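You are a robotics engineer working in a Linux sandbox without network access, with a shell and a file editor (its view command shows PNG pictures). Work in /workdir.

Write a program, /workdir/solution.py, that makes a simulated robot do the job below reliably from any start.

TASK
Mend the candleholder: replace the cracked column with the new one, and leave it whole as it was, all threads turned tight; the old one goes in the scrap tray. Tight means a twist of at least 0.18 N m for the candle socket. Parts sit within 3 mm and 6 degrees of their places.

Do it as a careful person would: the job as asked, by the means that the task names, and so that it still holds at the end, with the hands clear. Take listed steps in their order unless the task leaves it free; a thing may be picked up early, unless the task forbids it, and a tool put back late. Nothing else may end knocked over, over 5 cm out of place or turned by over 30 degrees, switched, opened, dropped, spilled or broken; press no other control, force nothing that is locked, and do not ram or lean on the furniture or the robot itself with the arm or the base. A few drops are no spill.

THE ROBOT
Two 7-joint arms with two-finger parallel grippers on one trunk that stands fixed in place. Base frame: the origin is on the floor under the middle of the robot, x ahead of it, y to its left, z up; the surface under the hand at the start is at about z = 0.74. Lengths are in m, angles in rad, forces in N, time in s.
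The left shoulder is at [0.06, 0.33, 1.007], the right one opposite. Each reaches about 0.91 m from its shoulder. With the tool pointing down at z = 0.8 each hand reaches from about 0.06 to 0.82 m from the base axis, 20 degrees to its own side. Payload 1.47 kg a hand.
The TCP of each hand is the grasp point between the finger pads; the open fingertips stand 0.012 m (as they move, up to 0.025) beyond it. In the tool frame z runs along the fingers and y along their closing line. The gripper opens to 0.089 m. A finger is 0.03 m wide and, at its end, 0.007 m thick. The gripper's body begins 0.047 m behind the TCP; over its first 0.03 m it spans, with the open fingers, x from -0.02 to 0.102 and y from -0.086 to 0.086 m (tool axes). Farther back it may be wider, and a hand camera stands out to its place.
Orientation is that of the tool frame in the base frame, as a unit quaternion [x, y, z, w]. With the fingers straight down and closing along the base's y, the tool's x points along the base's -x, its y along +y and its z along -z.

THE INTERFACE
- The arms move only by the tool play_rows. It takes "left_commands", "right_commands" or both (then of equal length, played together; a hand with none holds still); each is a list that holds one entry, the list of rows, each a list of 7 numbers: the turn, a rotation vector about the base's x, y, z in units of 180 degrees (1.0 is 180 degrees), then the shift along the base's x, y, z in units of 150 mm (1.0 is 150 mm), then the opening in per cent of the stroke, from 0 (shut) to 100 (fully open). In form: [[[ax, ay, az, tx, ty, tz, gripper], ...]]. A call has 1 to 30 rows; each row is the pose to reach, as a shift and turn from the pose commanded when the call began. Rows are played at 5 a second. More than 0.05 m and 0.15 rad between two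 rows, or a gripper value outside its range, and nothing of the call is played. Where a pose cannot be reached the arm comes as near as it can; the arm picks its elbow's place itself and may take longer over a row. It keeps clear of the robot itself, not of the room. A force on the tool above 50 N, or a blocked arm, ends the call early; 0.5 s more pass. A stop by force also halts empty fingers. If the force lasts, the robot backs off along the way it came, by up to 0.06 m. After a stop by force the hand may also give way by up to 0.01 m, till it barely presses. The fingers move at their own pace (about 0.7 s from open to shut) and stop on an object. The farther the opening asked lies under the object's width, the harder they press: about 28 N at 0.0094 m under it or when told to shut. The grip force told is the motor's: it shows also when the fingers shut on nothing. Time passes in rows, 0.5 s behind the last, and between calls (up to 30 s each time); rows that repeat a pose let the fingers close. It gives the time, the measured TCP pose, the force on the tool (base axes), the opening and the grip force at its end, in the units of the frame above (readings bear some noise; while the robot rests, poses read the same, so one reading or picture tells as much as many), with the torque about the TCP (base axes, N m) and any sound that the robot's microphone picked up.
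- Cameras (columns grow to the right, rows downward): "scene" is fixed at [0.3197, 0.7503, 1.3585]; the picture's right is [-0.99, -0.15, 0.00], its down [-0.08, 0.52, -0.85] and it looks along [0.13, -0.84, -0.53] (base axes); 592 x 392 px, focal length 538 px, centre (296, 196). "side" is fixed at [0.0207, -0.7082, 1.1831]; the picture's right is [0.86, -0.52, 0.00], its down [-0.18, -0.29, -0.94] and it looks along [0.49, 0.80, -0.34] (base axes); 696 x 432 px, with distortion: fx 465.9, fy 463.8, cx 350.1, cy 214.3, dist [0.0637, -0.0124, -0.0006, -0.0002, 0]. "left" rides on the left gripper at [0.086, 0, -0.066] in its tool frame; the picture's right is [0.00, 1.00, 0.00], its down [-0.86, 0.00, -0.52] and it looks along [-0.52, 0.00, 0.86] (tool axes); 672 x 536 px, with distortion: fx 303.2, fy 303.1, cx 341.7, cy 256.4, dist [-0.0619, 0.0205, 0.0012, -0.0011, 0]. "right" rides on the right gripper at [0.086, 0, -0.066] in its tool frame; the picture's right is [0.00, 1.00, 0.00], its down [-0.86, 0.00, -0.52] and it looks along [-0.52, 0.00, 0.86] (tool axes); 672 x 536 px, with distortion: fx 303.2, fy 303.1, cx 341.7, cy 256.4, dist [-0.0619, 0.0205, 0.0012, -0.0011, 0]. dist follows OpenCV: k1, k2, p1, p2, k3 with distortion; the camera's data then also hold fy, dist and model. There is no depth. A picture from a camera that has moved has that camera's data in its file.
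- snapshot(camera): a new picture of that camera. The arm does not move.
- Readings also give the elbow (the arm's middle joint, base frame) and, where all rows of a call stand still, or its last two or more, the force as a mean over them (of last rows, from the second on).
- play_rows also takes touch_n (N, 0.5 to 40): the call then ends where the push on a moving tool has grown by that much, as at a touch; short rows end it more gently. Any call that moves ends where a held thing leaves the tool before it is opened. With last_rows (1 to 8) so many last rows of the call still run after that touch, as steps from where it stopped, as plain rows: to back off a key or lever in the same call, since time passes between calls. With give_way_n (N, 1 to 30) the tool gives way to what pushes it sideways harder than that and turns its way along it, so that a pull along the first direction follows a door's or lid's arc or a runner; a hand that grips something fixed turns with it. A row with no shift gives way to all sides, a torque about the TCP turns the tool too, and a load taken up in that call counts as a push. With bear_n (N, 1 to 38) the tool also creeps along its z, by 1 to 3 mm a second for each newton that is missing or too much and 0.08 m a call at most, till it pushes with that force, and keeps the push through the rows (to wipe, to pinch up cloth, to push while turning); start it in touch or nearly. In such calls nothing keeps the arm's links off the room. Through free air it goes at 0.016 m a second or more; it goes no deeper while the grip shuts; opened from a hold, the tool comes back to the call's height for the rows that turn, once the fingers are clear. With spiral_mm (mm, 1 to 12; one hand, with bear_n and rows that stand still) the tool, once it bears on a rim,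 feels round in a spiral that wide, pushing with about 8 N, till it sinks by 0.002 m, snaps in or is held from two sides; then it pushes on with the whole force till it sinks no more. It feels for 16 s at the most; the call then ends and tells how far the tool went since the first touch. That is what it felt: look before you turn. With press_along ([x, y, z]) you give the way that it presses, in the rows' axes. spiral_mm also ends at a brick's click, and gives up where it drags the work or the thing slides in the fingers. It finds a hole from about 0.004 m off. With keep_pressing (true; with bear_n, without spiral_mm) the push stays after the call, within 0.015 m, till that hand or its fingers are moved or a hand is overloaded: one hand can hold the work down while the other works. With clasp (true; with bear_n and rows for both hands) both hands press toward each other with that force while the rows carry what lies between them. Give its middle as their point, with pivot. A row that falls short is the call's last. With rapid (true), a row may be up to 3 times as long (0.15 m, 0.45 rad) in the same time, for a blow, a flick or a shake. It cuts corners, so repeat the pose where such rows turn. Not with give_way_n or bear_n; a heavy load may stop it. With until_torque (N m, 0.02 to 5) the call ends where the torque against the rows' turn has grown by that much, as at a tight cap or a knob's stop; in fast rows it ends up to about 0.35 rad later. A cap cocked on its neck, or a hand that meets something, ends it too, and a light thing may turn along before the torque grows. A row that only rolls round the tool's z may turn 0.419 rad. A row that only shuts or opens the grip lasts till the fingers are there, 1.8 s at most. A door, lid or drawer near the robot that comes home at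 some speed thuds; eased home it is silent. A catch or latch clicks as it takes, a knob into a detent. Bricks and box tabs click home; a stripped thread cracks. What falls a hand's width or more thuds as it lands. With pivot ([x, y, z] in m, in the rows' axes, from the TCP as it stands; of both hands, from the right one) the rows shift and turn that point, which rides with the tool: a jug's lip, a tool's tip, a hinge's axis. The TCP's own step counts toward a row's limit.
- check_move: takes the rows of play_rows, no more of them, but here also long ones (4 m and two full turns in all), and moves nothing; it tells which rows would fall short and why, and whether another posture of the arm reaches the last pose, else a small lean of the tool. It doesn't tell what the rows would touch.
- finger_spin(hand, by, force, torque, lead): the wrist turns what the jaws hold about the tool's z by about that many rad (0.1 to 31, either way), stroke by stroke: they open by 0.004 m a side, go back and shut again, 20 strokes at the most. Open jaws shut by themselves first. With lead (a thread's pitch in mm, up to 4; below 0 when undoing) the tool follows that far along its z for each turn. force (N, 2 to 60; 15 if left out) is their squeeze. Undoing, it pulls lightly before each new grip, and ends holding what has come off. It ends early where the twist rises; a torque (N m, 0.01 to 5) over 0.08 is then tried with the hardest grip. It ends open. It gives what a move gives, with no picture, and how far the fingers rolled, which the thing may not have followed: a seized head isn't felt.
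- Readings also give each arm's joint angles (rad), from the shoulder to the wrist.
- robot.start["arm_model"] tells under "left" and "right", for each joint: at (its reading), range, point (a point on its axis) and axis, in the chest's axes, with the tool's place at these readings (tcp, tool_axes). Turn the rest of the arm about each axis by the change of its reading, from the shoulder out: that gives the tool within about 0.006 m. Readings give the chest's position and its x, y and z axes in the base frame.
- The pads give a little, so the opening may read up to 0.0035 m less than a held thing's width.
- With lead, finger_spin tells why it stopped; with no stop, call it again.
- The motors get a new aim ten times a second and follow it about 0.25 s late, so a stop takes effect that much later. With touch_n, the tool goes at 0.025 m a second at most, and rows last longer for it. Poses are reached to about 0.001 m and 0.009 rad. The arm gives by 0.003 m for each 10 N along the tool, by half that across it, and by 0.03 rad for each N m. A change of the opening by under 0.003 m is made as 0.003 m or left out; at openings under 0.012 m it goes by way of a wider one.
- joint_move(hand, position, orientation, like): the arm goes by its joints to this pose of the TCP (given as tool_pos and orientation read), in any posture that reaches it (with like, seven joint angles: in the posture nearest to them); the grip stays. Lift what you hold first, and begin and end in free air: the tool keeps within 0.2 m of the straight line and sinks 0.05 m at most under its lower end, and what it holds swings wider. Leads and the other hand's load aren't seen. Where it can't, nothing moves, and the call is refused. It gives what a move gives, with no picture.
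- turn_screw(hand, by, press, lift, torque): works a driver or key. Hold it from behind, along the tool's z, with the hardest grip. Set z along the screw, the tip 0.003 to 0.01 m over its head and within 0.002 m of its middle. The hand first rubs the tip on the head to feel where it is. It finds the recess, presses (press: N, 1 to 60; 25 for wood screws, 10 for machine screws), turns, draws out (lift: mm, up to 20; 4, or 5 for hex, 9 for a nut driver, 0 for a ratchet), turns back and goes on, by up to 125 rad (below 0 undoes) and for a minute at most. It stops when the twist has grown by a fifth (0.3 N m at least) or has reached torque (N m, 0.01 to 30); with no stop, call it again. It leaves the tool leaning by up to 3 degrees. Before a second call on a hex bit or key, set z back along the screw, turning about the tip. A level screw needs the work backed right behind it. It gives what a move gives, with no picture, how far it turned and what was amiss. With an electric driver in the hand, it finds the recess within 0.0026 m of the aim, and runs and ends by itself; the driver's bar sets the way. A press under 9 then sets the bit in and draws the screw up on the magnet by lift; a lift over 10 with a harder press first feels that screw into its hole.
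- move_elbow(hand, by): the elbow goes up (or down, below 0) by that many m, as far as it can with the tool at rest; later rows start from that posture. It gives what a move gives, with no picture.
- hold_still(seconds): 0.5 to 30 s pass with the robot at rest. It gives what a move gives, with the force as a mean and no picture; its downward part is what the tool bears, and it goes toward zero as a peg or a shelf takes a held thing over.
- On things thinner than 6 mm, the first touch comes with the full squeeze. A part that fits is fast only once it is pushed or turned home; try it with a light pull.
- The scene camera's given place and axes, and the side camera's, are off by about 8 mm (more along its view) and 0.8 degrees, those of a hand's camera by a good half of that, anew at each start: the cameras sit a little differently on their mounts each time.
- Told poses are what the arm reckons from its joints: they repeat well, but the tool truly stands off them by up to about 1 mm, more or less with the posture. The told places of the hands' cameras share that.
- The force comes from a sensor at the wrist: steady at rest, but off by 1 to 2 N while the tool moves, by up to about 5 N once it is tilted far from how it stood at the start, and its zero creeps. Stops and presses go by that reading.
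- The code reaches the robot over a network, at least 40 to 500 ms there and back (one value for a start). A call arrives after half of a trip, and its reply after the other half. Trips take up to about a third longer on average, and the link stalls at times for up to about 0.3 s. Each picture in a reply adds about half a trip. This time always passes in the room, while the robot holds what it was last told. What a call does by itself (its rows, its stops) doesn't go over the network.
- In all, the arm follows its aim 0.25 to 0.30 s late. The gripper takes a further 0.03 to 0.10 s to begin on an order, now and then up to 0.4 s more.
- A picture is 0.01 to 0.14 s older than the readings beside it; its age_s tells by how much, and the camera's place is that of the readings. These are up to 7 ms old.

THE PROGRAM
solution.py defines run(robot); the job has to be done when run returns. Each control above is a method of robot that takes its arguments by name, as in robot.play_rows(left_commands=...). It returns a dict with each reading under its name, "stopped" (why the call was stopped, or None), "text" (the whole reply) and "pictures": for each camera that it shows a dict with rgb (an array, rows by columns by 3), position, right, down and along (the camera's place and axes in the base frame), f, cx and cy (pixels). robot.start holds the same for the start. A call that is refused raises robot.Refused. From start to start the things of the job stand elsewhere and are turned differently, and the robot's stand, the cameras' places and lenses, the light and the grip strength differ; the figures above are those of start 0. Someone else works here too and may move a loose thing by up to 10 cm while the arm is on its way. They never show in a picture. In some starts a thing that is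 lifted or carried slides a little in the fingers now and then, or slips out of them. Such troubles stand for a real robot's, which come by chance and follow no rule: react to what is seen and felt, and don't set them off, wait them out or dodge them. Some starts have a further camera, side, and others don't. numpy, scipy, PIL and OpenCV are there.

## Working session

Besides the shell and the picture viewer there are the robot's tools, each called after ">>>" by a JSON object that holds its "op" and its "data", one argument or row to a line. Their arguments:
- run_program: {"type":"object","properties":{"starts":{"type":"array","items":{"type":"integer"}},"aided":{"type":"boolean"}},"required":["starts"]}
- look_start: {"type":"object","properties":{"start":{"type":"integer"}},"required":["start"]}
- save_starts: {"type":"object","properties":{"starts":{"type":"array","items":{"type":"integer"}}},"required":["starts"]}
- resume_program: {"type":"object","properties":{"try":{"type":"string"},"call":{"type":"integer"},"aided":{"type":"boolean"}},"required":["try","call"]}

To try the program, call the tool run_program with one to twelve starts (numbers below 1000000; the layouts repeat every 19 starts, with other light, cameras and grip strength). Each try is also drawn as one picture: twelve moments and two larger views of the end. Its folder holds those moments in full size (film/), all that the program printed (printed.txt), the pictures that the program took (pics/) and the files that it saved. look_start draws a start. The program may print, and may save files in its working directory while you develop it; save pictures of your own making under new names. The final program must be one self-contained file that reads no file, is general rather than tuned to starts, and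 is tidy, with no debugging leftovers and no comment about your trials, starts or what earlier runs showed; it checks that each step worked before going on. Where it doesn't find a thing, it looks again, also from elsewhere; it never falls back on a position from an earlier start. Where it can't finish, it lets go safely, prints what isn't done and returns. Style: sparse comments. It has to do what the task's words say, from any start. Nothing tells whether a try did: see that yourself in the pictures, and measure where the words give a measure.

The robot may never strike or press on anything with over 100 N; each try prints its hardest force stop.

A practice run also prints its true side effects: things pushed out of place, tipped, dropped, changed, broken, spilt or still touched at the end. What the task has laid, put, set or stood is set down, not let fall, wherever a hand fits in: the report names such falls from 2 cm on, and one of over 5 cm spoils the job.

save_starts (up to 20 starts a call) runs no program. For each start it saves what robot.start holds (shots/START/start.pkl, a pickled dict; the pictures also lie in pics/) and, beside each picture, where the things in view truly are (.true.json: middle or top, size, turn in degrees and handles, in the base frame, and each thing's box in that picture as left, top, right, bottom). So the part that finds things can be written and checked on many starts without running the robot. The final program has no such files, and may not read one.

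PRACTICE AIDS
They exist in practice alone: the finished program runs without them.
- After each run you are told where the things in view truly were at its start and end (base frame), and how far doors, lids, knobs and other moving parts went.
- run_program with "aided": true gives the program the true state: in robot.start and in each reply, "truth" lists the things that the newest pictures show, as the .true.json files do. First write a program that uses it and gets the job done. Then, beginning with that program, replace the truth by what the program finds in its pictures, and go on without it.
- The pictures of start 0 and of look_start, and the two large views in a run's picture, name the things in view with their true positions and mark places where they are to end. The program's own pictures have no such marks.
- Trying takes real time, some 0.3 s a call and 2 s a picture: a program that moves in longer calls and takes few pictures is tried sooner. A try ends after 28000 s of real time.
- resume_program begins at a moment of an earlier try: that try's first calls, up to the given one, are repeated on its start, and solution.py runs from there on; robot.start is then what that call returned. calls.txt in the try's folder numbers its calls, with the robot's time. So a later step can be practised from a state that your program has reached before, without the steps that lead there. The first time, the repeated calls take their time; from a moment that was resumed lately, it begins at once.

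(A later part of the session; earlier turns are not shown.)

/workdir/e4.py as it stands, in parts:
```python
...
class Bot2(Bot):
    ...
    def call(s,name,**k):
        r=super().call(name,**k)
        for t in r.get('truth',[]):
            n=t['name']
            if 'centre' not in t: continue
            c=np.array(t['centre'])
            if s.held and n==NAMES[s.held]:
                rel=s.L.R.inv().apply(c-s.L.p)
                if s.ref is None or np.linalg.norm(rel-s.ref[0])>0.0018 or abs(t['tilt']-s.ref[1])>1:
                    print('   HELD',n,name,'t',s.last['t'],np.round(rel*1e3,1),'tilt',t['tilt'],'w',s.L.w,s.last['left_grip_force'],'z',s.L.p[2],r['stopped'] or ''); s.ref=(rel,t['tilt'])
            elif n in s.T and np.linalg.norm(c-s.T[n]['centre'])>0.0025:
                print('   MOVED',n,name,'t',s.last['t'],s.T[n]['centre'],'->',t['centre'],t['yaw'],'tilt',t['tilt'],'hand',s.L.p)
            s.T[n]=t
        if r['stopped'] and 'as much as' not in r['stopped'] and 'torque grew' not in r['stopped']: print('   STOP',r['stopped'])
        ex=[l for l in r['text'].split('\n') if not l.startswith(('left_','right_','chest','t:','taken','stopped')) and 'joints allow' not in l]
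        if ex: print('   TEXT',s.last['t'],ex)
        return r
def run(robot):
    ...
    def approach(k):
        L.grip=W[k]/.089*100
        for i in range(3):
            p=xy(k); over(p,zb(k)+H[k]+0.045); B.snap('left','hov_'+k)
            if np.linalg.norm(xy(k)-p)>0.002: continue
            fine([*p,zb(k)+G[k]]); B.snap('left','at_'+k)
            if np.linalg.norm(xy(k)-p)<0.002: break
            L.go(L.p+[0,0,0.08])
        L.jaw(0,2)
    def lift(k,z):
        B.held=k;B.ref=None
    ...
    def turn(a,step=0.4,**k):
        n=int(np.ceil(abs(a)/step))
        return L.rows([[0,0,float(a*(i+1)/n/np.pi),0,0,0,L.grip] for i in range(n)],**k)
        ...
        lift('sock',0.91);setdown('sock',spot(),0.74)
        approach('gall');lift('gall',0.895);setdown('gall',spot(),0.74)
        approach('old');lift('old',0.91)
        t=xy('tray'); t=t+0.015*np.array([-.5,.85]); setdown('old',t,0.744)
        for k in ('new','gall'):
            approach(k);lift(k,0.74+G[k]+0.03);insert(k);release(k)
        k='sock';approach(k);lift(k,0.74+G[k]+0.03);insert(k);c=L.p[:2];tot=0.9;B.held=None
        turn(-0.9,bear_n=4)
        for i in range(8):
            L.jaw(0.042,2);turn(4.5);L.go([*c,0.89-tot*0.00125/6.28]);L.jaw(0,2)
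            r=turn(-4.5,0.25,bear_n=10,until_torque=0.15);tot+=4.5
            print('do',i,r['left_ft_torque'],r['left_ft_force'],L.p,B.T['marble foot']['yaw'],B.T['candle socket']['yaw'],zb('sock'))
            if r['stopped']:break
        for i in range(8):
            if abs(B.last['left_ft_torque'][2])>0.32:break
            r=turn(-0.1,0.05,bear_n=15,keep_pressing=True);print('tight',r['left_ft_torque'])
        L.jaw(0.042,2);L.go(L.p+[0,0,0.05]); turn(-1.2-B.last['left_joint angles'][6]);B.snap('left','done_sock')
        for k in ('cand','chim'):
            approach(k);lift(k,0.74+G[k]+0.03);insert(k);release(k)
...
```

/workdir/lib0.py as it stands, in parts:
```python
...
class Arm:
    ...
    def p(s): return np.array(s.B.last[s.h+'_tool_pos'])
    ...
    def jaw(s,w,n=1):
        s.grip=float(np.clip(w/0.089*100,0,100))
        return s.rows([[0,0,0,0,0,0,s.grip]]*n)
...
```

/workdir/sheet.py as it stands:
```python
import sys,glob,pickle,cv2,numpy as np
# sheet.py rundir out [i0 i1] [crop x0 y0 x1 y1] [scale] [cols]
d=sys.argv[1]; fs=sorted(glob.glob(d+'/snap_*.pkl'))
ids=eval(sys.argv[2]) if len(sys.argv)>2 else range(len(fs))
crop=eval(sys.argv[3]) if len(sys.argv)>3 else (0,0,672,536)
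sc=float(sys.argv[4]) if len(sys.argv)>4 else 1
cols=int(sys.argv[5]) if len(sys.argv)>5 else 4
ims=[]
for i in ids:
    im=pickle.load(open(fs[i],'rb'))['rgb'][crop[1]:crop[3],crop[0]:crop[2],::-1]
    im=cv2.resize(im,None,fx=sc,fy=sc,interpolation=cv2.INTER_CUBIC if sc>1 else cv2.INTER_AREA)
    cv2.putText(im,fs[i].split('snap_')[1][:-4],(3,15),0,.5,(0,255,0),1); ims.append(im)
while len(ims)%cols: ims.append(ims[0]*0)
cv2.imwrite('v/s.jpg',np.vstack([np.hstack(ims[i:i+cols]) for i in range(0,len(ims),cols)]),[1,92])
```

>>> {"op": "run_program", "data": {
  "starts": [1,2,3],
  "aided": true
}}

```text
start 1: the program ran to its end; ended at 405 s after 288 calls; force stops 0; side effects: none; picture: runs/010_start1/film.png
truly, at the start (base frame, m): marble foot middle [0.326, 0.03, 0.796], turned -56.0 degrees; new column middle [0.317, -0.222, 0.775], turned -170.0 degrees; brass gallery middle [0.326, 0.03, 0.846], turned -56.0 degrees; beeswax stub middle [0.326, 0.03, 0.889], turned -56.0 degrees; glass chimney middle [0.326, 0.03, 0.902], turned -56.0 degrees; candle socket middle [0.326, 0.03, 0.862], turned -56.0 degrees; cracked column middle [0.326, 0.03, 0.803], turned -56.0 degrees; lamp scrap top [0.504, -0.07, 0.744], turned -18.0 degrees; scrap tray middle [0.504, -0.07, 0.754], turned -18.0 degrees
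truly, at the end (base frame, m): marble foot middle [0.327, 0.03, 0.796], turned -55.0 degrees; new column middle [0.327, 0.03, 0.803], turned -164.0 degrees; brass gallery middle [0.326, 0.03, 0.846], turned -58.0 degrees; beeswax stub middle [0.327, 0.03, 0.889], turned -57.0 degrees; glass chimney middle [0.327, 0.029, 0.902], turned -61.0 degrees; candle socket middle [0.327, 0.03, 0.862], turned 176.0 degrees; cracked column middle [0.496, -0.058, 0.779], turned -53.0 degrees; lamp scrap top [0.504, -0.07, 0.744], turned -18.0 degrees; scrap tray middle [0.504, -0.07, 0.754], turned -18.0 degrees
5.6, 7.1, 12.4] [0.3265 0.0308 0.8831] -56.0 -23.0 0.842
undo 1 [0.05, 0.01, -0.03] [-0.7, -3.4, 2.2] [0.3274 0.0281 0.8839] -56.0 -171.0 0.843
undo 2 [-0.04, 0.03, -0.03] [1.8, 0.0, 4.0] [0.3266 0.0296 0.8864] -56.0 85.0 0.844
undo 3 [-0.04, 0.01, -0.03] [1.2, -3.1, 1.1] [0.3269 0.0294 0.8877] -56.0 -17.0 0.845
undo 4 [-0.02, 0.01, -0.03] [1.0, 2.2, 3.4] [0.326  0.0306 0.8885] -55.0 -119.0 0.845
undo 5 [0.0, -0.01, -0.03] [-0.7, 0.9, 2.7] [0.3265 0.0299 0.8894] -55.0 139.0 0.846
undo 6 [0.02, -0.07, 0.0] [0.9, 2.7, 0.9] [0.3261 0.0304 0.8901] -55.0 20.0 0.847
   HELD candle socket play_rows t 135.9 [-1.1 -0.1 22.9] tilt 0 w 0.0297 27.8 z 0.8959 stopped in row 6 (left hand): the force on the tool changed by as much as was asked; the commanded pose now lies on the row's line, as far along as the tool got
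pull [-1.2, -1.0, 1.9] stopped in row 6 (left hand): the force on the tool changed by as much as was asked; the commanded pose now lies on the row's line, as far along as the tool got
   HELD candle socket play_rows t 140.3 [-0.2 -0.1 23.2] tilt 0 w 0.0297 28.3 z 0.9102 
   HELD brass gallery play_rows t 162.0 [ 0.5 -0.3 15.2] tilt 1 w 0.0601 27.6 z 0.8952 
   HELD cracked column play_rows t 185.8 [ 0.9  0.5 29. ] tilt 1 w 0.0475 27.7 z 0.91 
   HELD new column play_rows t 208.2 [0.5 0.5 5.7] tilt 0 w 0.0532 27.5 z 0.8087 
insert new 0.0005 [-0.1, 0.4, 0.6]
   HELD brass gallery play_rows t 234.8 [-0.5  0.1 15.1] tilt 0 w 0.0601 27.6 z 0.7931 
insert gall -0.0004 [0.2, 0.0, 0.0]
   HELD candle socket play_rows t 258.4 [ 0.7  0.1 22.9] tilt 1 w 0.0297 27.7 z 0.8139 
insert sock -0.0001 [-0.2, 0.2, -0.3]
do 0 [0.15, 0.13, 0.03] [-2.2, 1.9, 9.3] [0.3268 0.0301 0.8872] -55.0 -105.0 0.846
do 1 [0.12, 0.03, 0.03] [-1.4, 2.0, 7.5] [0.3269 0.0303 0.8882] -55.0 2.0 0.845
do 2 [0.13, 0.18, 0.03] [-2.5, 1.3, 11.0] [0.3266 0.0298 0.8875] -55.0 110.0 0.844
do 3 [0.17, 0.13, 0.03] [-2.8, 1.4, 11.3] [0.327  0.0299 0.8856] -55.0 -142.0 0.843
do 4 [0.13, 0.12, 0.03] [-1.1, 2.8, 9.5] [0.3272 0.0301 0.8851] -55.0 -34.0 0.842
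do 5 [0.12, -0.04, -0.22] [0.4, 0.9, 0.4] [0.3267 0.0299 0.8837] -55.0 -178.0 0.842
tight [0.13, 0.08, 0.22]
tight [0.16, 0.05, 0.34]
   HELD beeswax stub play_rows t 352.4 [ 0.1  0.1 22.2] tilt 0 w 0.0211 28.0 z 0.8222 
insert cand 0.0184 [-0.4, -0.2, -0.6]
insert cand 0.018 [-0.2, -0.1, -0.4]
insert cand 0.0003 [-0.3, -0.2, 0.2]
   HELD glass chimney play_rows t 389.0 [ 0.4  0.3 43.6] tilt 1 w 0.0499 27.9 z 0.8736 
insert chim -0.0003 [-0.1, -0.2, 0.0]

start 2: the program ran to its end; ended at 380 s after 282 calls; force stops 0; side effects: none; picture: runs/010_start2/film.png
truly, at the start (base frame, m): marble foot middle [0.441, 0.143, 0.796], turned -106.0 degrees; new column middle [0.317, 0.036, 0.775], turned -170.0 degrees; brass gallery middle [0.441, 0.143, 0.846], turned -106.0 degrees; beeswax stub middle [0.441, 0.143, 0.889], turned -106.0 degrees; glass chimney middle [0.441, 0.143, 0.902], turned -106.0 degrees; candle socket middle [0.441, 0.143, 0.862], turned -106.0 degrees; cracked column middle [0.441, 0.143, 0.803], turned -106.0 degrees; lamp scrap top [0.38, -0.27, 0.744], turned -90.0 degrees; scrap tray middle [0.38, -0.27, 0.754], turned -90.0 degrees; leaflet middle [0.686, 0.151, 0.873], turned -84.0 degrees
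truly, at the end (base frame, m): marble foot middle [0.441, 0.143, 0.796], turned -105.0 degrees; new column middle [0.442, 0.143, 0.803], turned -170.0 degrees; brass gallery middle [0.441, 0.143, 0.846], turned -106.0 degrees; beeswax stub middle [0.441, 0.143, 0.889], turned -103.0 degrees; glass chimney middle [0.442, 0.142, 0.902], turned -105.0 degrees; candle socket middle [0.441, 0.143, 0.862], turned 141.0 degrees; cracked column middle [0.373, -0.258, 0.779], turned -106.0 degrees; lamp scrap top [0.38, -0.27, 0.744], turned -90.0 degrees; leaflet middle [0.686, 0.151, 0.873], turned -84.0 degrees; scrap tray middle [0.38, -0.27, 0.754], turned -90.0 degrees
o 2 [0.03, -0.01, 0.02] [0.1, -1.0, 0.4] [0.4415 0.1427 0.8864] -106.0 50.0 0.844
undo 3 [0.08, 0.08, -0.03] [3.2, -0.5, 1.8] [0.441  0.1428 0.887 ] -106.0 -52.0 0.845
undo 4 [0.07, 0.05, -0.02] [-0.8, -0.3, 2.3] [0.441  0.1429 0.888 ] -106.0 -154.0 0.846
undo 5 [0.04, 0.05, -0.04] [0.7, 0.1, 2.9] [0.4411 0.1433 0.8893] -106.0 104.0 0.846
undo 6 [0.05, 0.06, -0.02] [0.0, -0.3, 2.6] [0.4418 0.1431 0.8902] -106.0 -15.0 0.847
   HELD candle socket play_rows t 130.6 [-0.6 -0.  23.4] tilt 0 w 0.0294 28.0 z 0.8994 
pull [0.1, -0.3, -1.0] None
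   HELD candle socket play_rows t 134.9 [ 0.  -0.1 23.3] tilt 0 w 0.0294 28.4 z 0.9103 
   HELD brass gallery play_rows t 153.5 [-0.5  0.  15.9] tilt 0 w 0.0602 27.8 z 0.8949 
   HELD cracked column play_rows t 175.4 [-0.1  0.1  4.1] tilt 1 w 0.0525 27.8 z 0.9101 
   HELD new column play_rows t 195.5 [ 0.8 -0.4  4.2] tilt 1 w 0.0531 28.2 z 0.8092 
insert new 0.0004 [0.0, -0.5, 0.6]
   HELD brass gallery play_rows t 220.5 [ 1.3  0.2 14.5] tilt 1 w 0.0602 28.3 z 0.7945 
insert gall -0.0007 [-0.1, -0.5, 0.6]
   HELD candle socket play_rows t 240.6 [ 0.1  0.5 23.6] tilt 0 w 0.0294 27.9 z 0.8136 
insert sock 0.0034 [-2.8, 0.8, -1.2]
   HELD candle socket play_rows t 248.4 [ 0.1 -0.1 22.8] tilt 2 w 0.0291 28.0 z 0.9098 
   HELD candle socket play_rows t 251.3 [-0.2  0.3 23.2] tilt 0 w 0.0291 27.8 z 0.8902 stopped in row 4 (left hand): the force on the tool changed by as much as was asked; the commanded pose now lies on the row's line, as far along as the tool got
insert sock -0.0006 [-1.4, 0.0, 0.7]
do 0 [0.1, 0.18, 0.03] [-1.4, 3.8, 9.7] [0.4414 0.1434 0.8871] -105.0 -142.0 0.846
do 1 [0.1, 0.16, 0.02] [-2.6, 3.3, 9.4] [0.4411 0.1435 0.888 ] -105.0 -35.0 0.845
do 2 [0.09, 0.15, 0.02] [-2.9, 1.7, 9.0] [0.4412 0.1433 0.8869] -105.0 74.0 0.844
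do 3 [0.08, 0.11, 0.02] [-1.7, 2.5, 9.5] [0.4414 0.1433 0.8854] -105.0 -178.0 0.843
do 4 [0.12, 0.15, 0.02] [-1.4, 2.4, 9.5] [0.4415 0.1433 0.8843] -105.0 -70.0 0.842
do 5 [0.04, -0.06, -0.13] [0.7, 1.0, 0.0] [0.4397 0.1435 0.8843] -105.0 154.0 0.842
tight [0.09, 0.18, 0.21]
tight [0.08, 0.2, 0.32]
tight [0.07, 0.12, 0.3]
tight [0.14, 0.08, 0.2]
tight [0.07, 0.01, 0.22]
tight [-0.08, -0.01, 0.11]
tight [-0.01, 0.02, 0.08]
tight [0.08, -0.03, 0.19]
   HELD beeswax stub play_rows t 339.6 [ 0.5  0.2 22.3] tilt 0 w 0.0211 28.0 z 0.8223 
insert cand -0.0005 [-0.6, 0.3, 0.4]
   HELD glass chimney play_rows t 362.1 [ 0.  -0.1 43.4] tilt 0 w 0.0509 27.9 z 0.8734 
insert chim -0.0004 [-0.9, 0.3, 4.4]

start 3: the program ran to its end; ended at 437 s after 273 calls; force stops 0; side effects: none; picture: runs/010_start3/film.png
truly, at the start (base frame, m): marble foot middle [0.363, 0.036, 0.796], turned -96.0 degrees; new column middle [0.482, 0.146, 0.775], turned 120.0 degrees; brass gallery middle [0.363, 0.036, 0.846], turned -96.0 degrees; beeswax stub middle [0.363, 0.036, 0.889], turned -96.0 degrees; glass chimney middle [0.363, 0.036, 0.902], turned -96.0 degrees; candle socket middle [0.363, 0.036, 0.862], turned -96.0 degrees; cracked column middle [0.363, 0.036, 0.803], turned -96.0 degrees; lamp scrap top [0.385, -0.131, 0.744], turned -152.0 degrees; scrap tray middle [0.385, -0.131, 0.754], turned -152.0 degrees
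truly, at the end (base frame, m): marble foot middle [0.365, 0.036, 0.796], turned -96.0 degrees; new column middle [0.364, 0.036, 0.803], turned 117.0 degrees; brass gallery middle [0.365, 0.035, 0.846], turned -90.0 degrees; beeswax stub middle [0.364, 0.036, 0.889], turned -98.0 degrees; glass chimney middle [0.365, 0.035, 0.902], turned -96.0 degrees; candle socket middle [0.365, 0.036, 0.862], turned 137.0 degrees; cracked column middle [0.377, -0.118, 0.779], turned -96.0 degrees; lamp scrap top [0.385, -0.131, 0.744], turned -152.0 degrees; scrap tray middle [0.385, -0.131, 0.754], turned -152.0 degrees; leaflet middle [0.749, 0.074, 0.873], turned -77.0 degrees
ney play_rows t 36.3 [ 0.2  0.5 43.9] tilt 0 w 0.0506 27.8 z 1.0399 
   HELD beeswax stub play_rows t 58.4 [-0.2  0.4 22.4] tilt 1 w 0.0211 28.0 z 0.9494 
undo 0 [0.06, 0.08, -0.03] [-2.6, 3.0, 10.9] [0.3636 0.0362 0.8837] -96.0 -60.0 0.842
undo 1 [0.01, 0.0, 0.0] [2.4, 0.0, 2.2] [0.364  0.0356 0.8843] -96.0 152.0 0.843
undo 2 [0.04, 0.03, -0.01] [2.1, -0.8, 2.3] [0.3638 0.035  0.8869] -96.0 46.0 0.844
undo 3 [-0.05, -0.05, 0.0] [0.8, 0.0, 0.5] [0.3634 0.036  0.8876] -96.0 -58.0 0.845
undo 4 [0.08, -0.16, -0.02] [-0.1, 2.4, 2.7] [0.363  0.0366 0.8889] -96.0 -160.0 0.845
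undo 5 [-0.05, -0.02, -0.03] [0.0, 0.1, 2.6] [0.3635 0.036  0.8895] -96.0 98.0 0.846
undo 6 [0.02, -0.04, 0.0] [0.5, -1.0, 0.5] [0.3633 0.0365 0.8903] -96.0 -21.0 0.847
   HELD candle socket play_rows t 143.9 [-0.2  0.1 23. ] tilt 0 w 0.0301 27.5 z 0.9 
pull [-0.4, -0.4, -0.5] None
   HELD candle socket play_rows t 148.8 [-0.8  0.2 23.6] tilt 1 w 0.0301 27.6 z 0.9106 
   HELD brass gallery play_rows t 171.7 [-0.4  0.2 15.9] tilt 0 w 0.0595 27.8 z 0.8949 
   HELD cracked column play_rows t 200.3 [ 0.3 -0.1  4.8] tilt 0 w 0.0538 27.4 z 0.9098 
   HELD new column play_rows t 223.7 [0.  0.2 3.8] tilt 0 w 0.0541 27.9 z 0.8088 
   HELD new column play_rows t 239.2 [0.1 0.9 5.8] tilt 0 w 0.0538 27.9 z 0.8088 stopped in row 24 (left hand): the force on the tool changed by as much as was asked; the commanded pose now lies on the row's line, as far along as the tool got
insert new 0.0014 [0.0, 0.0, 0.9]
   HELD brass gallery play_rows t 258.2 [-1.   0.2 14.3] tilt 0 w 0.0595 27.4 z 0.7933 
insert gall -0.0007 [-0.3, 0.0, 0.7]
   HELD candle socket play_rows t 284.4 [ 0.1  0.6 22.6] tilt 0 w 0.0301 27.6 z 0.8136 
insert sock -0.0003 [0.1, 0.5, 0.6]
do 0 [0.07, 0.08, 0.02] [-2.3, 5.9, 10.8] [0.364  0.0362 0.8885] -96.0 -159.0 0.846
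do 1 [0.13, 0.12, 0.03] [-0.9, 2.7, 9.6] [0.3638 0.0359 0.8889] -96.0 -56.0 0.845
do 2 [0.12, 0.02, 0.02] [-3.3, 4.5, 10.7] [0.3633 0.0354 0.8869] -96.0 44.0 0.844
do 3 [0.08, 0.1, 0.03] [-4.7, 2.4, 10.4] [0.3636 0.0352 0.8864] -96.0 146.0 0.843
do 4 [0.15, 0.1, 0.02] [-1.0, 3.2, 9.6] [0.3648 0.036  0.8847] -96.0 -106.0 0.842
do 5 [0.08, 0.0, -0.16] [0.1, 0.1, 0.4] [0.3629 0.0357 0.8845] -94.0 140.0 0.842
tight [0.08, 0.17, 0.34]
   HELD beeswax stub play_rows t 388.2 [ 0.2  0.9 22.2] tilt 1 w 0.0211 28.0 z 0.8222 
insert cand -0.0006 [-0.4, 0.3, 1.1]
   HELD glass chimney play_rows t 415.8 [-0.9  0.2 42.3] tilt 1 w 0.0509 27.8 z 0.8733 
insert chim -0.0005 [-0.5, 0.1, 0.8]
```

```bash
cd /workdir; grep -h "MOVED\|STOP\|TEXT" runs/010_start*/printed.txt | cut -c1-200; python3 - <<'E'
s=open('e4.py').read()
s="_f=open('log.txt','w')\nimport builtins\ndef print(*a): builtins.print(*a,file=_f,flush=True)\n"+s
s=s.replace("""        for i in range(8):
            if abs(B.last['left_ft_torque'][2])>0.32:break
            r=turn(-0.1,0.05,bear_n=15,keep_pressing=True);print('tight',r['left_ft_torque'])""","""        for i in range(10):
            if B.last['left_ft_torque'][2]>0.36:break
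            r=turn(-0.08,0.04,bear_n=8,keep_pressing=True);print('tight',r['left_ft_torque'][2],r['left_ft_force'],L.p[2],L.w,B.last['left_joint angles'][6],B.T['marble foot']['yaw'],B.T['candle socket']['yaw'])""")
s=s.replace("L.p[2],r['stopped'] or '')","L.p[2],(r['stopped'] or '')[:0])")
s=s.replace("""        L.jaw(0,2)
    def lift""","""        L.jaw(0,2); print('grip',k,L.w,B.last['left_grip_force'],B.last['left_ft_force'],B.last['t'])
        if k!='sock' or zb(k)<0.8: B.held=k;B.ref=None;L.jaw(0,1)
    def lift""")
open('e4.py','w').write(s)
E
cat lib0.py e4.py > solution.py; ls runs/010_start1/*old*.pkl; python3 - <<'E'
import glob
fs=sorted(glob.glob('/workdir/runs/010_start1/snap_*.pkl'))
print([i for i,f in enumerate(fs) if 'old' in f])
E
```

```text
runs/010_start1/snap_27_left_hov_old.pkl
runs/010_start1/snap_28_left_at_old.pkl
runs/010_start1/snap_29_left_held_old.pkl
runs/010_start1/snap_30_left_pre_old.pkl
runs/010_start1/snap_31_left_put_old.pkl
[27, 28, 29, 30, 31]
```

>>> {"op": "run_program", "data": {
  "starts": [4,5,6,7,8,9],
  "aided": true
}}

```text
start 4: the program ran to its end; ended at 180 s after 136 calls; force stops 0; side effects: lamp cracked was dropped, not set down; picture: runs/011_start4/film.png
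truly, at the start (base frame, m): marble foot middle [0.386, 0.154, 0.796], turned -168.0 degrees; new column middle [0.47, 0.026, 0.775], turned -154.0 degrees; brass gallery middle [0.386, 0.154, 0.846], turned -168.0 degrees; beeswax stub middle [0.386, 0.154, 0.889], turned -168.0 degrees; glass chimney middle [0.386, 0.154, 0.902], turned -168.0 degrees; candle socket middle [0.386, 0.154, 0.862], turned -168.0 degrees; cracked column middle [0.386, 0.154, 0.803], turned -168.0 degrees; lamp scrap top [0.38, -0.17, 0.744], turned -90.0 degrees; scrap tray middle [0.38, -0.17, 0.754], turned -90.0 degrees
truly, at the end (base frame, m): marble foot middle [0.385, 0.152, 0.797], turned -160.0 degrees; new column middle [0.47, 0.026, 0.775], turned -154.0 degrees; brass gallery middle [0.421, 0.381, 0.748], turned -162.0 degrees; beeswax stub middle [0.521, 0.259, 0.77], turned -168.0 degrees; glass chimney middle [0.274, 0.015, 0.8], turned -169.0 degrees; candle socket middle [0.301, 0.299, 0.76], turned 76.0 degrees; cracked column middle [0.329, 0.044, 0.764], turned 58.0 degrees; lamp scrap top [0.38, -0.17, 0.744], turned -90.0 degrees; scrap tray middle [0.38, -0.17, 0.754], turned -90.0 degrees; leaflet middle [0.684, 0.14, 0.873], turned -107.0 degrees

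start 5: the program ran to its end; ended at 392 s after 288 calls; force stops 0; side effects: none; picture: runs/011_start5/film.png
truly, at the start (base frame, m): marble foot middle [0.372, 0.162, 0.796], turned -82.0 degrees; new column middle [0.448, 0.004, 0.775], turned -128.0 degrees; brass gallery middle [0.372, 0.162, 0.846], turned -82.0 degrees; beeswax stub middle [0.372, 0.162, 0.889], turned -82.0 degrees; glass chimney middle [0.372, 0.162, 0.902], turned -82.0 degrees; candle socket middle [0.372, 0.162, 0.862], turned -82.0 degrees; cracked column middle [0.372, 0.162, 0.803], turned -82.0 degrees; lamp scrap top [0.38, -0.17, 0.744], turned -90.0 degrees; scrap tray middle [0.38, -0.17, 0.754], turned -90.0 degrees; leaflet middle [0.74, 0.336, 0.873], turned -98.0 degrees
truly, at the end (base frame, m): marble foot middle [0.373, 0.162, 0.796], turned -81.0 degrees; new column middle [0.373, 0.161, 0.803], turned -130.0 degrees; brass gallery middle [0.373, 0.162, 0.846], turned -82.0 degrees; beeswax stub middle [0.373, 0.162, 0.889], turned -79.0 degrees; glass chimney middle [0.373, 0.162, 0.902], turned -82.0 degrees; candle socket middle [0.373, 0.162, 0.862], turned 161.0 degrees; cracked column middle [0.373, -0.157, 0.779], turned -81.0 degrees; lamp scrap top [0.38, -0.17, 0.744], turned -90.0 degrees; scrap tray middle [0.38, -0.17, 0.754], turned -90.0 degrees; leaflet middle [0.74, 0.336, 0.873], turned -98.0 degrees

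start 6: the program ran to its end; ended at 477 s after 294 calls; force stops 0; side effects: none; picture: runs/011_start6/film.png
truly, at the start (base frame, m): marble foot middle [0.586, 0.256, 0.796], turned -122.0 degrees; new column middle [0.448, 0.124, 0.775], turned 161.0 degrees; brass gallery middle [0.586, 0.256, 0.846], turned -122.0 degrees; beeswax stub middle [0.586, 0.256, 0.889], turned -122.0 degrees; glass chimney middle [0.586, 0.256, 0.902], turned -122.0 degrees; candle socket middle [0.586, 0.256, 0.862], turned -122.0 degrees; cracked column middle [0.586, 0.256, 0.803], turned -122.0 degrees; lamp scrap top [0.48, -0.17, 0.744], turned -90.0 degrees; scrap tray middle [0.48, -0.17, 0.754], turned -90.0 degrees
truly, at the end (base frame, m): marble foot middle [0.587, 0.257, 0.796], turned -115.0 degrees; new column middle [0.588, 0.257, 0.803], turned 169.0 degrees; brass gallery middle [0.587, 0.258, 0.846], turned 49.0 degrees; beeswax stub middle [0.587, 0.257, 0.889], turned -121.0 degrees; glass chimney middle [0.587, 0.258, 0.902], turned -122.0 degrees; candle socket middle [0.587, 0.257, 0.862], turned 117.0 degrees; cracked column middle [0.473, -0.158, 0.779], turned -127.0 degrees; lamp scrap top [0.48, -0.17, 0.744], turned -90.0 degrees; leaflet middle [0.819, 0.162, 0.873], turned -97.0 degrees

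start 7: the program ran to its end; ended at 264 s after 209 calls; force stops 0; side effects: none; picture: runs/011_start7/film.png
truly, at the start (base frame, m): marble foot middle [0.505, 0.253, 0.796], turned -77.0 degrees; new column middle [0.59, -0.052, 0.775], turned 115.0 degrees; brass gallery middle [0.505, 0.253, 0.846], turned -77.0 degrees; beeswax stub middle [0.505, 0.253, 0.889], turned -77.0 degrees; glass chimney middle [0.505, 0.253, 0.902], turned -77.0 degrees; candle socket middle [0.505, 0.253, 0.862], turned -77.0 degrees; cracked column middle [0.505, 0.253, 0.803], turned -77.0 degrees; lamp scrap top [0.53, -0.22, 0.744], turned -90.0 degrees; scrap tray middle [0.53, -0.22, 0.754], turned -90.0 degrees
truly, at the end (base frame, m): marble foot middle [0.505, 0.253, 0.796], turned -77.0 degrees; new column middle [0.506, 0.253, 0.803], turned 115.0 degrees; brass gallery middle [0.505, 0.253, 0.846], turned -77.0 degrees; beeswax stub middle [0.34, 0.3, 0.77], turned -77.0 degrees; glass chimney middle [0.54, 0.419, 0.8], turned -77.0 degrees; candle socket middle [0.431, 0.17, 0.755], turned -81.0 degrees; cracked column middle [0.523, -0.207, 0.779], turned -76.0 degrees; lamp scrap top [0.53, -0.22, 0.744], turned -90.0 degrees; leaflet middle [0.827, 0.242, 0.873], turned -96.0 degrees

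start 8: the program ran to its end; ended at 457 s after 298 calls; force stops 0; side effects: none; picture: runs/011_start8/film.png
truly, at the start (base frame, m): marble foot middle [0.539, 0.044, 0.796], turned -117.0 degrees; new column middle [0.35, -0.089, 0.775], turned 76.0 degrees; brass gallery middle [0.539, 0.044, 0.846], turned -117.0 degrees; beeswax stub middle [0.539, 0.044, 0.889], turned -117.0 degrees; glass chimney middle [0.539, 0.044, 0.902], turned -117.0 degrees; candle socket middle [0.539, 0.044, 0.862], turned -117.0 degrees; cracked column middle [0.539, 0.044, 0.803], turned -117.0 degrees; lamp scrap top [0.43, -0.27, 0.744], turned -90.0 degrees; scrap tray middle [0.43, -0.27, 0.754], turned -90.0 degrees
truly, at the end (base frame, m): marble foot middle [0.541, 0.045, 0.796], turned -114.0 degrees; new column middle [0.541, 0.045, 0.803], turned 83.0 degrees; brass gallery middle [0.541, 0.045, 0.846], turned 129.0 degrees; beeswax stub middle [0.541, 0.044, 0.889], turned -118.0 degrees; glass chimney middle [0.542, 0.045, 0.902], turned -117.0 degrees; candle socket middle [0.541, 0.045, 0.862], turned 128.0 degrees; cracked column middle [0.422, -0.258, 0.779], turned -117.0 degrees; lamp scrap top [0.43, -0.27, 0.744], turned -90.0 degrees; leaflet middle [0.786, 0.028, 0.873], turned -96.0 degrees; scrap tray middle [0.43, -0.27, 0.754], turned -90.0 degrees

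start 9: the program ran to its end; ended at 411 s after 291 calls; force stops 0; side effects: none; picture: runs/011_start9/film.png
truly, at the start (base frame, m): marble foot middle [0.517, 0.265, 0.796], turned -85.0 degrees; new column middle [0.297, 0.14, 0.775], turned -10.0 degrees; brass gallery middle [0.517, 0.265, 0.846], turned -85.0 degrees; beeswax stub middle [0.517, 0.265, 0.889], turned -85.0 degrees; glass chimney middle [0.517, 0.265, 0.902], turned -85.0 degrees; candle socket middle [0.517, 0.265, 0.862], turned -85.0 degrees; cracked column middle [0.517, 0.265, 0.803], turned -85.0 degrees; lamp scrap top [0.374, -0.063, 0.744], turned 71.0 degrees; scrap tray middle [0.374, -0.063, 0.754], turned 71.0 degrees
truly, at the end (base frame, m): marble foot middle [0.517, 0.265, 0.796], turned -83.0 degrees; new column middle [0.517, 0.265, 0.803], turned -10.0 degrees; brass gallery middle [0.518, 0.265, 0.846], turned -66.0 degrees; beeswax stub middle [0.517, 0.264, 0.889], turned -83.0 degrees; glass chimney middle [0.518, 0.265, 0.902], turned -89.0 degrees; candle socket middle [0.517, 0.265, 0.862], turned 148.0 degrees; cracked column middle [0.367, -0.049, 0.779], turned -85.0 degrees; lamp scrap top [0.374, -0.063, 0.744], turned 71.0 degrees; leaflet middle [0.78, 0.34, 0.873], turned -91.0 degrees; scrap tray middle [0.374, -0.063, 0.754], turned 71.0 degrees
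```

```bash
cd /workdir; for s in 4 7; do echo == $s; grep -v "^undo [1-5]" runs/011_start$s/log.txt | cut -c1-210 | tail -14; done; for s in 5 6 8 9; do echo == $s; grep "MOVED\|STOP\|TEXT\|tight\|insert" runs/011_start$s/log.txt | cut -c1-170; done
```

```text
== 4
   MOVED glass chimney play_rows t 177.5 [0.28, 0.02, 0.8] -> [0.274, 0.015, 0.8] -169.0 tilt 0 hand [ 0.3716 -0.1576  0.8071]
   HELD cracked column play_rows t 177.5 [-201.6   42.5   43.2] tilt 105 w 0.0 22.8 z 0.8071 
FAILED lost
   HELD cracked column play_rows t 179.2 [-201.9   42.7  144. ] tilt 105 w 0.0 22.5 z 0.9081 
    T marble foot [0.385, 0.152, 0.797] -160.0 0 [0.74, 0.853]
    T new column [0.47, 0.026, 0.775] -154.0 0 [0.74, 0.81]
    T brass gallery [0.421, 0.381, 0.748] -162.0 0 [0.74, 0.757]
    T beeswax stub [0.521, 0.259, 0.77] -168.0 0 [0.74, 0.8]
    T glass chimney [0.274, 0.015, 0.8] -169.0 0 [0.74, 0.86]
    T candle socket [0.301, 0.299, 0.76] 76.0 0 [0.74, 0.78]
    T cracked column [0.329, 0.044, 0.764] 58.0 105 [0.723, 0.805]
    T lamp scrap None -90.0 None None
    T scrap tray [0.38, -0.17, 0.754] -90.0 0 [0.74, 0.768]
    T leaflet [0.684, 0.14, 0.873] -107.0 0 [0.74, 1.005]
== 7
   TEXT 258.5 ['heard: thud']
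   HELD candle socket play_rows t 260.9 [ 82.   73.3 173.2] tilt 90 w 0.0 22.4 z 0.928 
   HELD candle socket play_rows t 262.7 [ 84.   74.2 152.7] tilt 90 w 0.0 22.5 z 0.9077 
FAILED lost
   HELD candle socket play_rows t 264.1 [ 84.4  74.4 252.2] tilt 90 w 0.0 21.8 z 1.0074 
    T marble foot [0.505, 0.253, 0.796] -77.0 0 [0.74, 0.853]
    T new column [0.506, 0.253, 0.803] 115.0 0 [0.768, 0.838]
    T brass gallery [0.505, 0.253, 0.846] -77.0 0 [0.838, 0.855]
    T beeswax stub [0.34, 0.3, 0.77] -77.0 0 [0.74, 0.8]
    T glass chimney [0.54, 0.419, 0.8] -77.0 0 [0.74, 0.86]
    T candle socket [0.431, 0.17, 0.755] -81.0 90 [0.736, 0.773]
    T cracked column [0.523, -0.207, 0.779] -76.0 0 [0.744, 0.814]
    T lamp scrap None -90.0 None None
    T leaflet [0.827, 0.242, 0.873] -96.0 0 [0.74, 1.005]
== 5
   TEXT 7.7 ["left hand out of reach, approached as far as the arm can: row 5 (row 5: the arm would meet the robot's body; short by 0.033 m and 0.052 rad)"]
   TEXT 10.8 ["left hand out of reach, approached as far as the arm can: row 2 (row 2: the arm would meet the robot's body; short by 0.006 m and 0.087 rad)"]
   TEXT 11.8 ["left hand out of reach, approached as far as the arm can: row 1 (row 1: the arm would meet the robot's body; short by 0.002 m and 0.14 rad)"]
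insert new 0.0001 [-0.7, 1.3, 0.6]
insert gall -0.0003 [-0.2, 0.5, 0.8]
insert sock -0.0006 [0.4, 0.4, 1.0]
tight 0.21 [-4.5, 3.1, 11.2] 0.8843 0.0287 0.188 -80.0 168.0
tight 0.36 [-3.2, 1.5, 7.2] 0.8842 0.029 0.117 -80.0 165.0
tight 0.46 [-2.6, 2.4, 8.4] 0.884 0.029 0.042 -81.0 161.0
insert cand -0.0006 [0.6, -0.3, 0.7]
insert chim -0.0006 [0.2, 0.1, 5.0]
== 6
   TEXT 9.0 ['left hand out of reach, approached as far as the arm can: row 5 (row 5: joint 7 at its end (1 is at the shoulder); short by 0.007 m and 0.017 rad)']
   TEXT 11.8 ['left hand out of reach, approached as far as the arm can: row 7 (row 7: joint 7 at its end (1 is at the shoulder); short by 0.029 m and 0.052 rad)']
   TEXT 13.4 ['left hand out of reach, approached as far as the arm can: row 1 (row 1: joint 7 at its end (1 is at the shoulder); short by 0.016 m and 0.122 rad)']
   TEXT 15.1 ['left hand out of reach, approached as far as the arm can: row 1 (row 1: joint 7 at its end (1 is at the shoulder); short by 0.006 m and 0.14 rad)']
   MOVED new column play_rows t 235.3 [0.448, 0.124, 0.775] -> [0.493, 0.09, 0.775] 161.0 tilt 0 hand [0.449  0.1235 0.8548]
insert new 0.0412 [0.0, 0.3, -1.1]
insert new -0.0001 [0.5, 0.0, 0.3]
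insert gall 0.0002 [-0.1, 0.1, 0.4]
insert sock -0.0004 [-0.7, 0.2, 0.6]
tight 0.3 [-5.5, -0.3, 9.7] 0.883 0.0293 -0.834 -115.0 117.0
tight 0.44 [-1.6, -0.4, 6.9] 0.8829 0.0296 -0.899 -115.0 117.0
insert cand -0.0004 [0.3, 0.0, 0.7]
insert chim 0.0005 [-0.1, 0.3, 0.6]
== 8
   TEXT 223.6 ['left hand out of reach, approached as far as the arm can: row 4 (row 4: the arm is stretched; short by 0.019 m and 0.0 rad)']
insert new -0.0005 [-0.3, 0.0, 0.1]
insert gall 0.0137 [-0.3, 0.2, -0.3]
insert gall -0.001 [0.2, -0.6, 0.0]
insert sock 0.0 [0.3, -0.4, 0.6]
   MOVED marble foot play_rows t 386.2 [0.538, 0.043, 0.796] -> [0.54, 0.045, 0.797] -111.0 tilt 0 hand [0.5398 0.045  0.8826]
   MOVED brass gallery play_rows t 386.2 [0.538, 0.043, 0.846] -> [0.54, 0.045, 0.846] 131.0 tilt 0 hand [0.5398 0.045  0.8826]
   MOVED candle socket play_rows t 386.2 [0.538, 0.043, 0.862] -> [0.54, 0.045, 0.862] 131.0 tilt 0 hand [0.5398 0.045  0.8826]
tight 0.25 [-5.6, 1.9, 10.3] 0.8826 0.0292 0.342 -111.0 131.0
tight 0.47 [0.0, -0.2, 5.8] 0.8825 0.0292 0.274 -113.0 128.0
insert cand 0.018 [0.2, -1.0, -0.3]
insert cand 0.0005 [0.1, -0.7, 0.0]
insert chim 0.0002 [-0.1, -0.8, 0.1]
== 9
insert new 0.0825 [-0.6, 0.0, -1.9]
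insert new -0.0001 [-0.3, 0.4, 0.0]
insert gall 0.0003 [-0.2, 0.2, 0.7]
insert sock -0.0002 [-0.2, 0.3, 0.5]
tight 0.27 [-4.3, 0.5, 9.4] 0.8839 0.0288 -0.297 -84.0 156.0
tight 0.07 [-1.3, -1.6, 5.9] 0.8834 0.0293 -0.384 -83.0 149.0
tight 0.42 [-1.3, -2.3, 7.8] 0.8833 0.0293 -0.452 -83.0 148.0
insert cand 0.0 [0.3, 0.3, 0.1]
insert chim -0.0006 [-0.8, 0.2, 4.8]
```

```bash
cd /workdir; for s in 4 7; do echo == $s; grep -v "^undo [1-5]" runs/011_start$s/log.txt | cut -c1-250 | tail -22 | head -11; done; grep -A3 "grip gall\|undo 0" runs/011_start6/log.txt | cut -c1-150; grep "^do\|^undo" runs/011_start8/log.txt;  python3 sheet.py runs/010_start1 "[28,29,30]" "(170,140,510,536)" 1 3
```

```text
== 4
   HELD brass gallery play_rows t 149.6 [ 0.3 -0.7 14.5] tilt 0 w 0.0596 27.9 z 0.8615 
   HELD brass gallery play_rows t 151.2 [ 0.3 -0.7 14.3] tilt 1 w 0.0596 27.7 z 0.8953 
grip old 0.0524 28.1 [0.5, 0.2, 0.4] 170.0
   HELD cracked column play_rows t 170.8 [ 0.2 -0.8  4.1] tilt 0 w 0.0524 27.7 z 0.8071 
   HELD cracked column play_rows t 172.7 [ 1.2  0.1 51.6] tilt 0 w 0.0347 28.3 z 0.8546 
   STOP stopped in row 6 (left hand): the held thing left the tool; the commanded pose is now the measured one
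   HELD cracked column play_rows t 175.6 [-104.3   35.1  158.6] tilt 104 w 0.0 22.6 z 0.9245 
   STOP stopped in row 6 (left hand): the held thing left the tool; the commanded pose is now the measured one
   MOVED glass chimney play_rows t 177.5 [0.28, 0.02, 0.8] -> [0.274, 0.015, 0.8] -169.0 tilt 0 hand [ 0.3716 -0.1576  0.8071]
   HELD cracked column play_rows t 177.5 [-201.6   42.5   43.2] tilt 105 w 0.0 22.8 z 0.8071 
FAILED lost
== 7
   HELD brass gallery play_rows t 230.9 [-1.3 -0.  15.3] tilt 1 w 0.0601 27.9 z 0.7933 
insert gall 0.012 [0.2, -0.1, -0.7]
insert gall 0.0001 [0.1, -0.3, 0.2]
grip sock 0.0304 28.1 [0.2, 0.2, 0.2] 254.7
   HELD candle socket play_rows t 255.6 [ 0.2  0.4 23.3] tilt 0 w 0.0304 27.8 z 0.7833 
   HELD candle socket play_rows t 257.0 [-0.2  0.9 23.2] tilt 1 w 0.0304 28.0 z 0.8132 
   HELD candle socket play_rows t 258.5 [ -8.6 -71.2 172.8] tilt 90 w 0.0 22.2 z 0.9279 
   STOP stopped in row 3 (left hand): the held thing left the tool; the commanded pose is now the measured one
   TEXT 258.5 ['heard: thud']
   HELD candle socket play_rows t 260.9 [ 82.   73.3 173.2] tilt 90 w 0.0 22.4 z 0.928 
   HELD candle socket play_rows t 262.7 [ 84.   74.2 152.7] tilt 90 w 0.0 22.5 z 0.9077 
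undo 0 [-0.05, 0.22, -0.04] [-4.5, -0.7, 11.7] [0.5858 0.2556 0.8846] -122.0 -76.0 0.842
undo 1 [-0.05, 0.01, -0.03] [0.1, 0.5, 2.5] [0.5859 0.2553 0.8853] -122.0 136.0 0.843
undo 2 [-0.16, -0.01, -0.01] [0.5, -2.4, 2.0] [0.5861 0.2551 0.8868] -122.0 35.0 0.844
undo 3 [-0.07, 0.01, -0.03] [-0.3, -2.7, 2.5] [0.586  0.2551 0.8879] -122.0 -67.0 0.845
--
grip gall 0.0597 27.4 [-0.2, 0.0, 0.0] 183.4
   HELD brass gallery play_rows t 184.5 [-0.2 -0.1 14.6] tilt 1 w 0.0597 27.9 z 0.8616 
   HELD brass gallery play_rows t 186.4 [-0.6  0.5 14.5] tilt 1 w 0.0597 27.5 z 0.8945 
grip old 0.0536 28.2 [-0.1, 0.1, 0.3] 212.1
--
grip gall 0.0592 27.5 [0.1, 0.2, 0.2] 292.7
   HELD brass gallery play_rows t 293.8 [ 0.6 -0.7 15.4] tilt 0 w 0.0592 27.7 z 0.7644 
   HELD brass gallery play_rows t 295.5 [ 0.5 -0.1 16.1] tilt 0 w 0.0592 27.7 z 0.7931 
insert gall 0.0002 [-0.1, 0.1, 0.4]
undo 0 [0.16, 0.16, -0.04] [-4.2, 3.0, 11.7] [0.5395 0.0437 0.8853] -117.0 -71.0 0.842
undo 1 [0.08, 0.03, -0.03] [-0.5, 2.1, 4.0] [0.5391 0.0451 0.8857] -117.0 141.0 0.843
undo 2 [0.04, 0.01, -0.01] [1.3, 2.1, 2.2] [0.5391 0.0449 0.8876] -117.0 40.0 0.844
undo 3 [0.06, -0.08, -0.02] [1.1, 1.0, 2.5] [0.5391 0.0447 0.8877] -117.0 -62.0 0.845
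undo 4 [0.02, 0.01, -0.03] [0.6, 0.0, 2.7] [0.5396 0.0445 0.8882] -117.0 -165.0 0.846
undo 5 [0.02, 0.01, -0.02] [-0.4, 2.6, 2.6] [0.5388 0.045  0.8893] -117.0 93.0 0.846
undo 6 [0.01, 0.02, 0.01] [0.7, 0.5, 2.5] [0.539  0.0444 0.8901] -117.0 -26.0 0.847
do 0 [0.2, 0.01, 0.04] [-3.2, 4.0, 8.8] [0.5395 0.0442 0.8887] -117.0 -166.0 0.846
do 1 [0.19, 0.16, 0.04] [-3.8, 2.0, 10.1] [0.5392 0.0441 0.8871] -117.0 -67.0 0.845
do 2 [0.18, -0.08, 0.04] [-2.8, 3.9, 10.3] [0.54   0.0447 0.8875] -117.0 37.0 0.844
do 3 [0.19, 0.23, 0.04] [-0.9, 1.4, 9.7] [0.54   0.0448 0.8857] -117.0 146.0 0.843
do 4 [0.27, -0.03, -0.02] [-2.5, 2.7, 10.7] [0.5393 0.0442 0.8842] -117.0 -106.0 0.842
do 5 [0.15, 0.01, -0.17] [-0.5, -1.4, 0.2] [0.5381 0.0434 0.8827] -109.0 134.0 0.842
```

View /workdir/v/s.jpg

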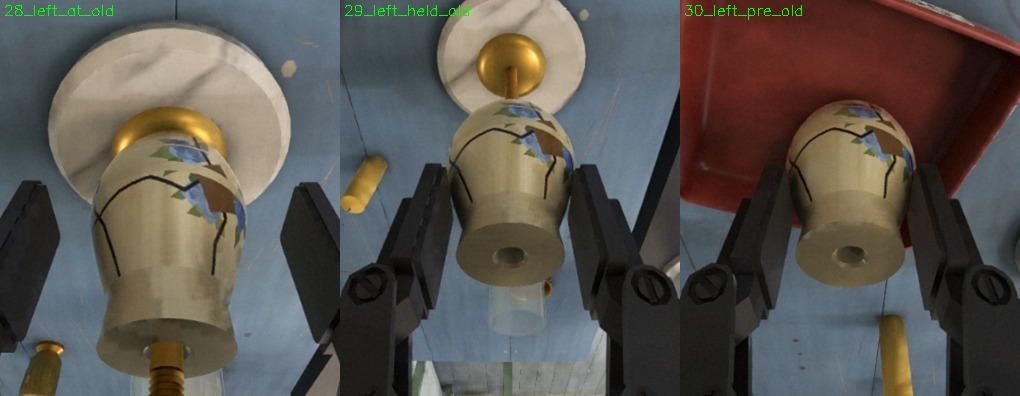

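```bash
cd /workdir
python3 - <<'E'
import glob,pickle,cv2,numpy as np
fs=sorted(glob.glob('runs/011_start5/snap_*.pkl'))
print([f.split('left_')[1][:-4] for f in fs])
def g(tag,box,n=0,sc=3):
    f=[f for f in fs if f.endswith(tag+'.pkl')][n]
    im=pickle.load(open(f,'rb'))['rgb'][box[1]:box[3],box[0]:box[2],::-1]
    return cv2.resize(im,(500,int(500*im.shape[0]/im.shape[1])),interpolation=cv2.INTER_CUBIC)[::-1,::-1]
ims=[g('ins2_new',(225,100,455,500)),g('ins2_sock',(225,100,455,500)),g('ins2_cand',(225,100,455,500)),g('ins2_chim',(225,100,455,500))]
cv2.imwrite('v/s.jpg',np.hstack(ims))
E
```

```text
['survey', 'survey', 'cal', 'cal', 'cal', 'cal', 'cal', 'hov_chim', 'at_chim', 'held_chim', 'pre_chim', 'put_chim', 'hov_cand', 'at_cand', 'held_cand', 'pre_cand', 'put_cand', 'hov_sock', 'at_sock', 'held_sock', 'pre_sock', 'put_sock', 'hov_gall', 'at_gall', 'held_gall', 'pre_gall', 'put_gall', 'hov_old', 'at_old', 'held_old', 'pre_old', 'put_old', 'hov_new', 'at_new', 'held_new', 'ins_new', 'ins2_new', 'done_new', 'hov_gall', 'at_gall', 'held_gall', 'ins_gall', 'ins2_gall', 'done_gall', 'hov_sock', 'at_sock', 'held_sock', 'ins_sock', 'ins2_sock', 'done_sock', 'hov_cand', 'at_cand', 'held_cand', 'ins_cand', 'ins2_cand', 'done_cand', 'hov_chim', 'at_chim', 'held_chim', 'ins_chim', 'ins2_chim', 'done_chim']
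```

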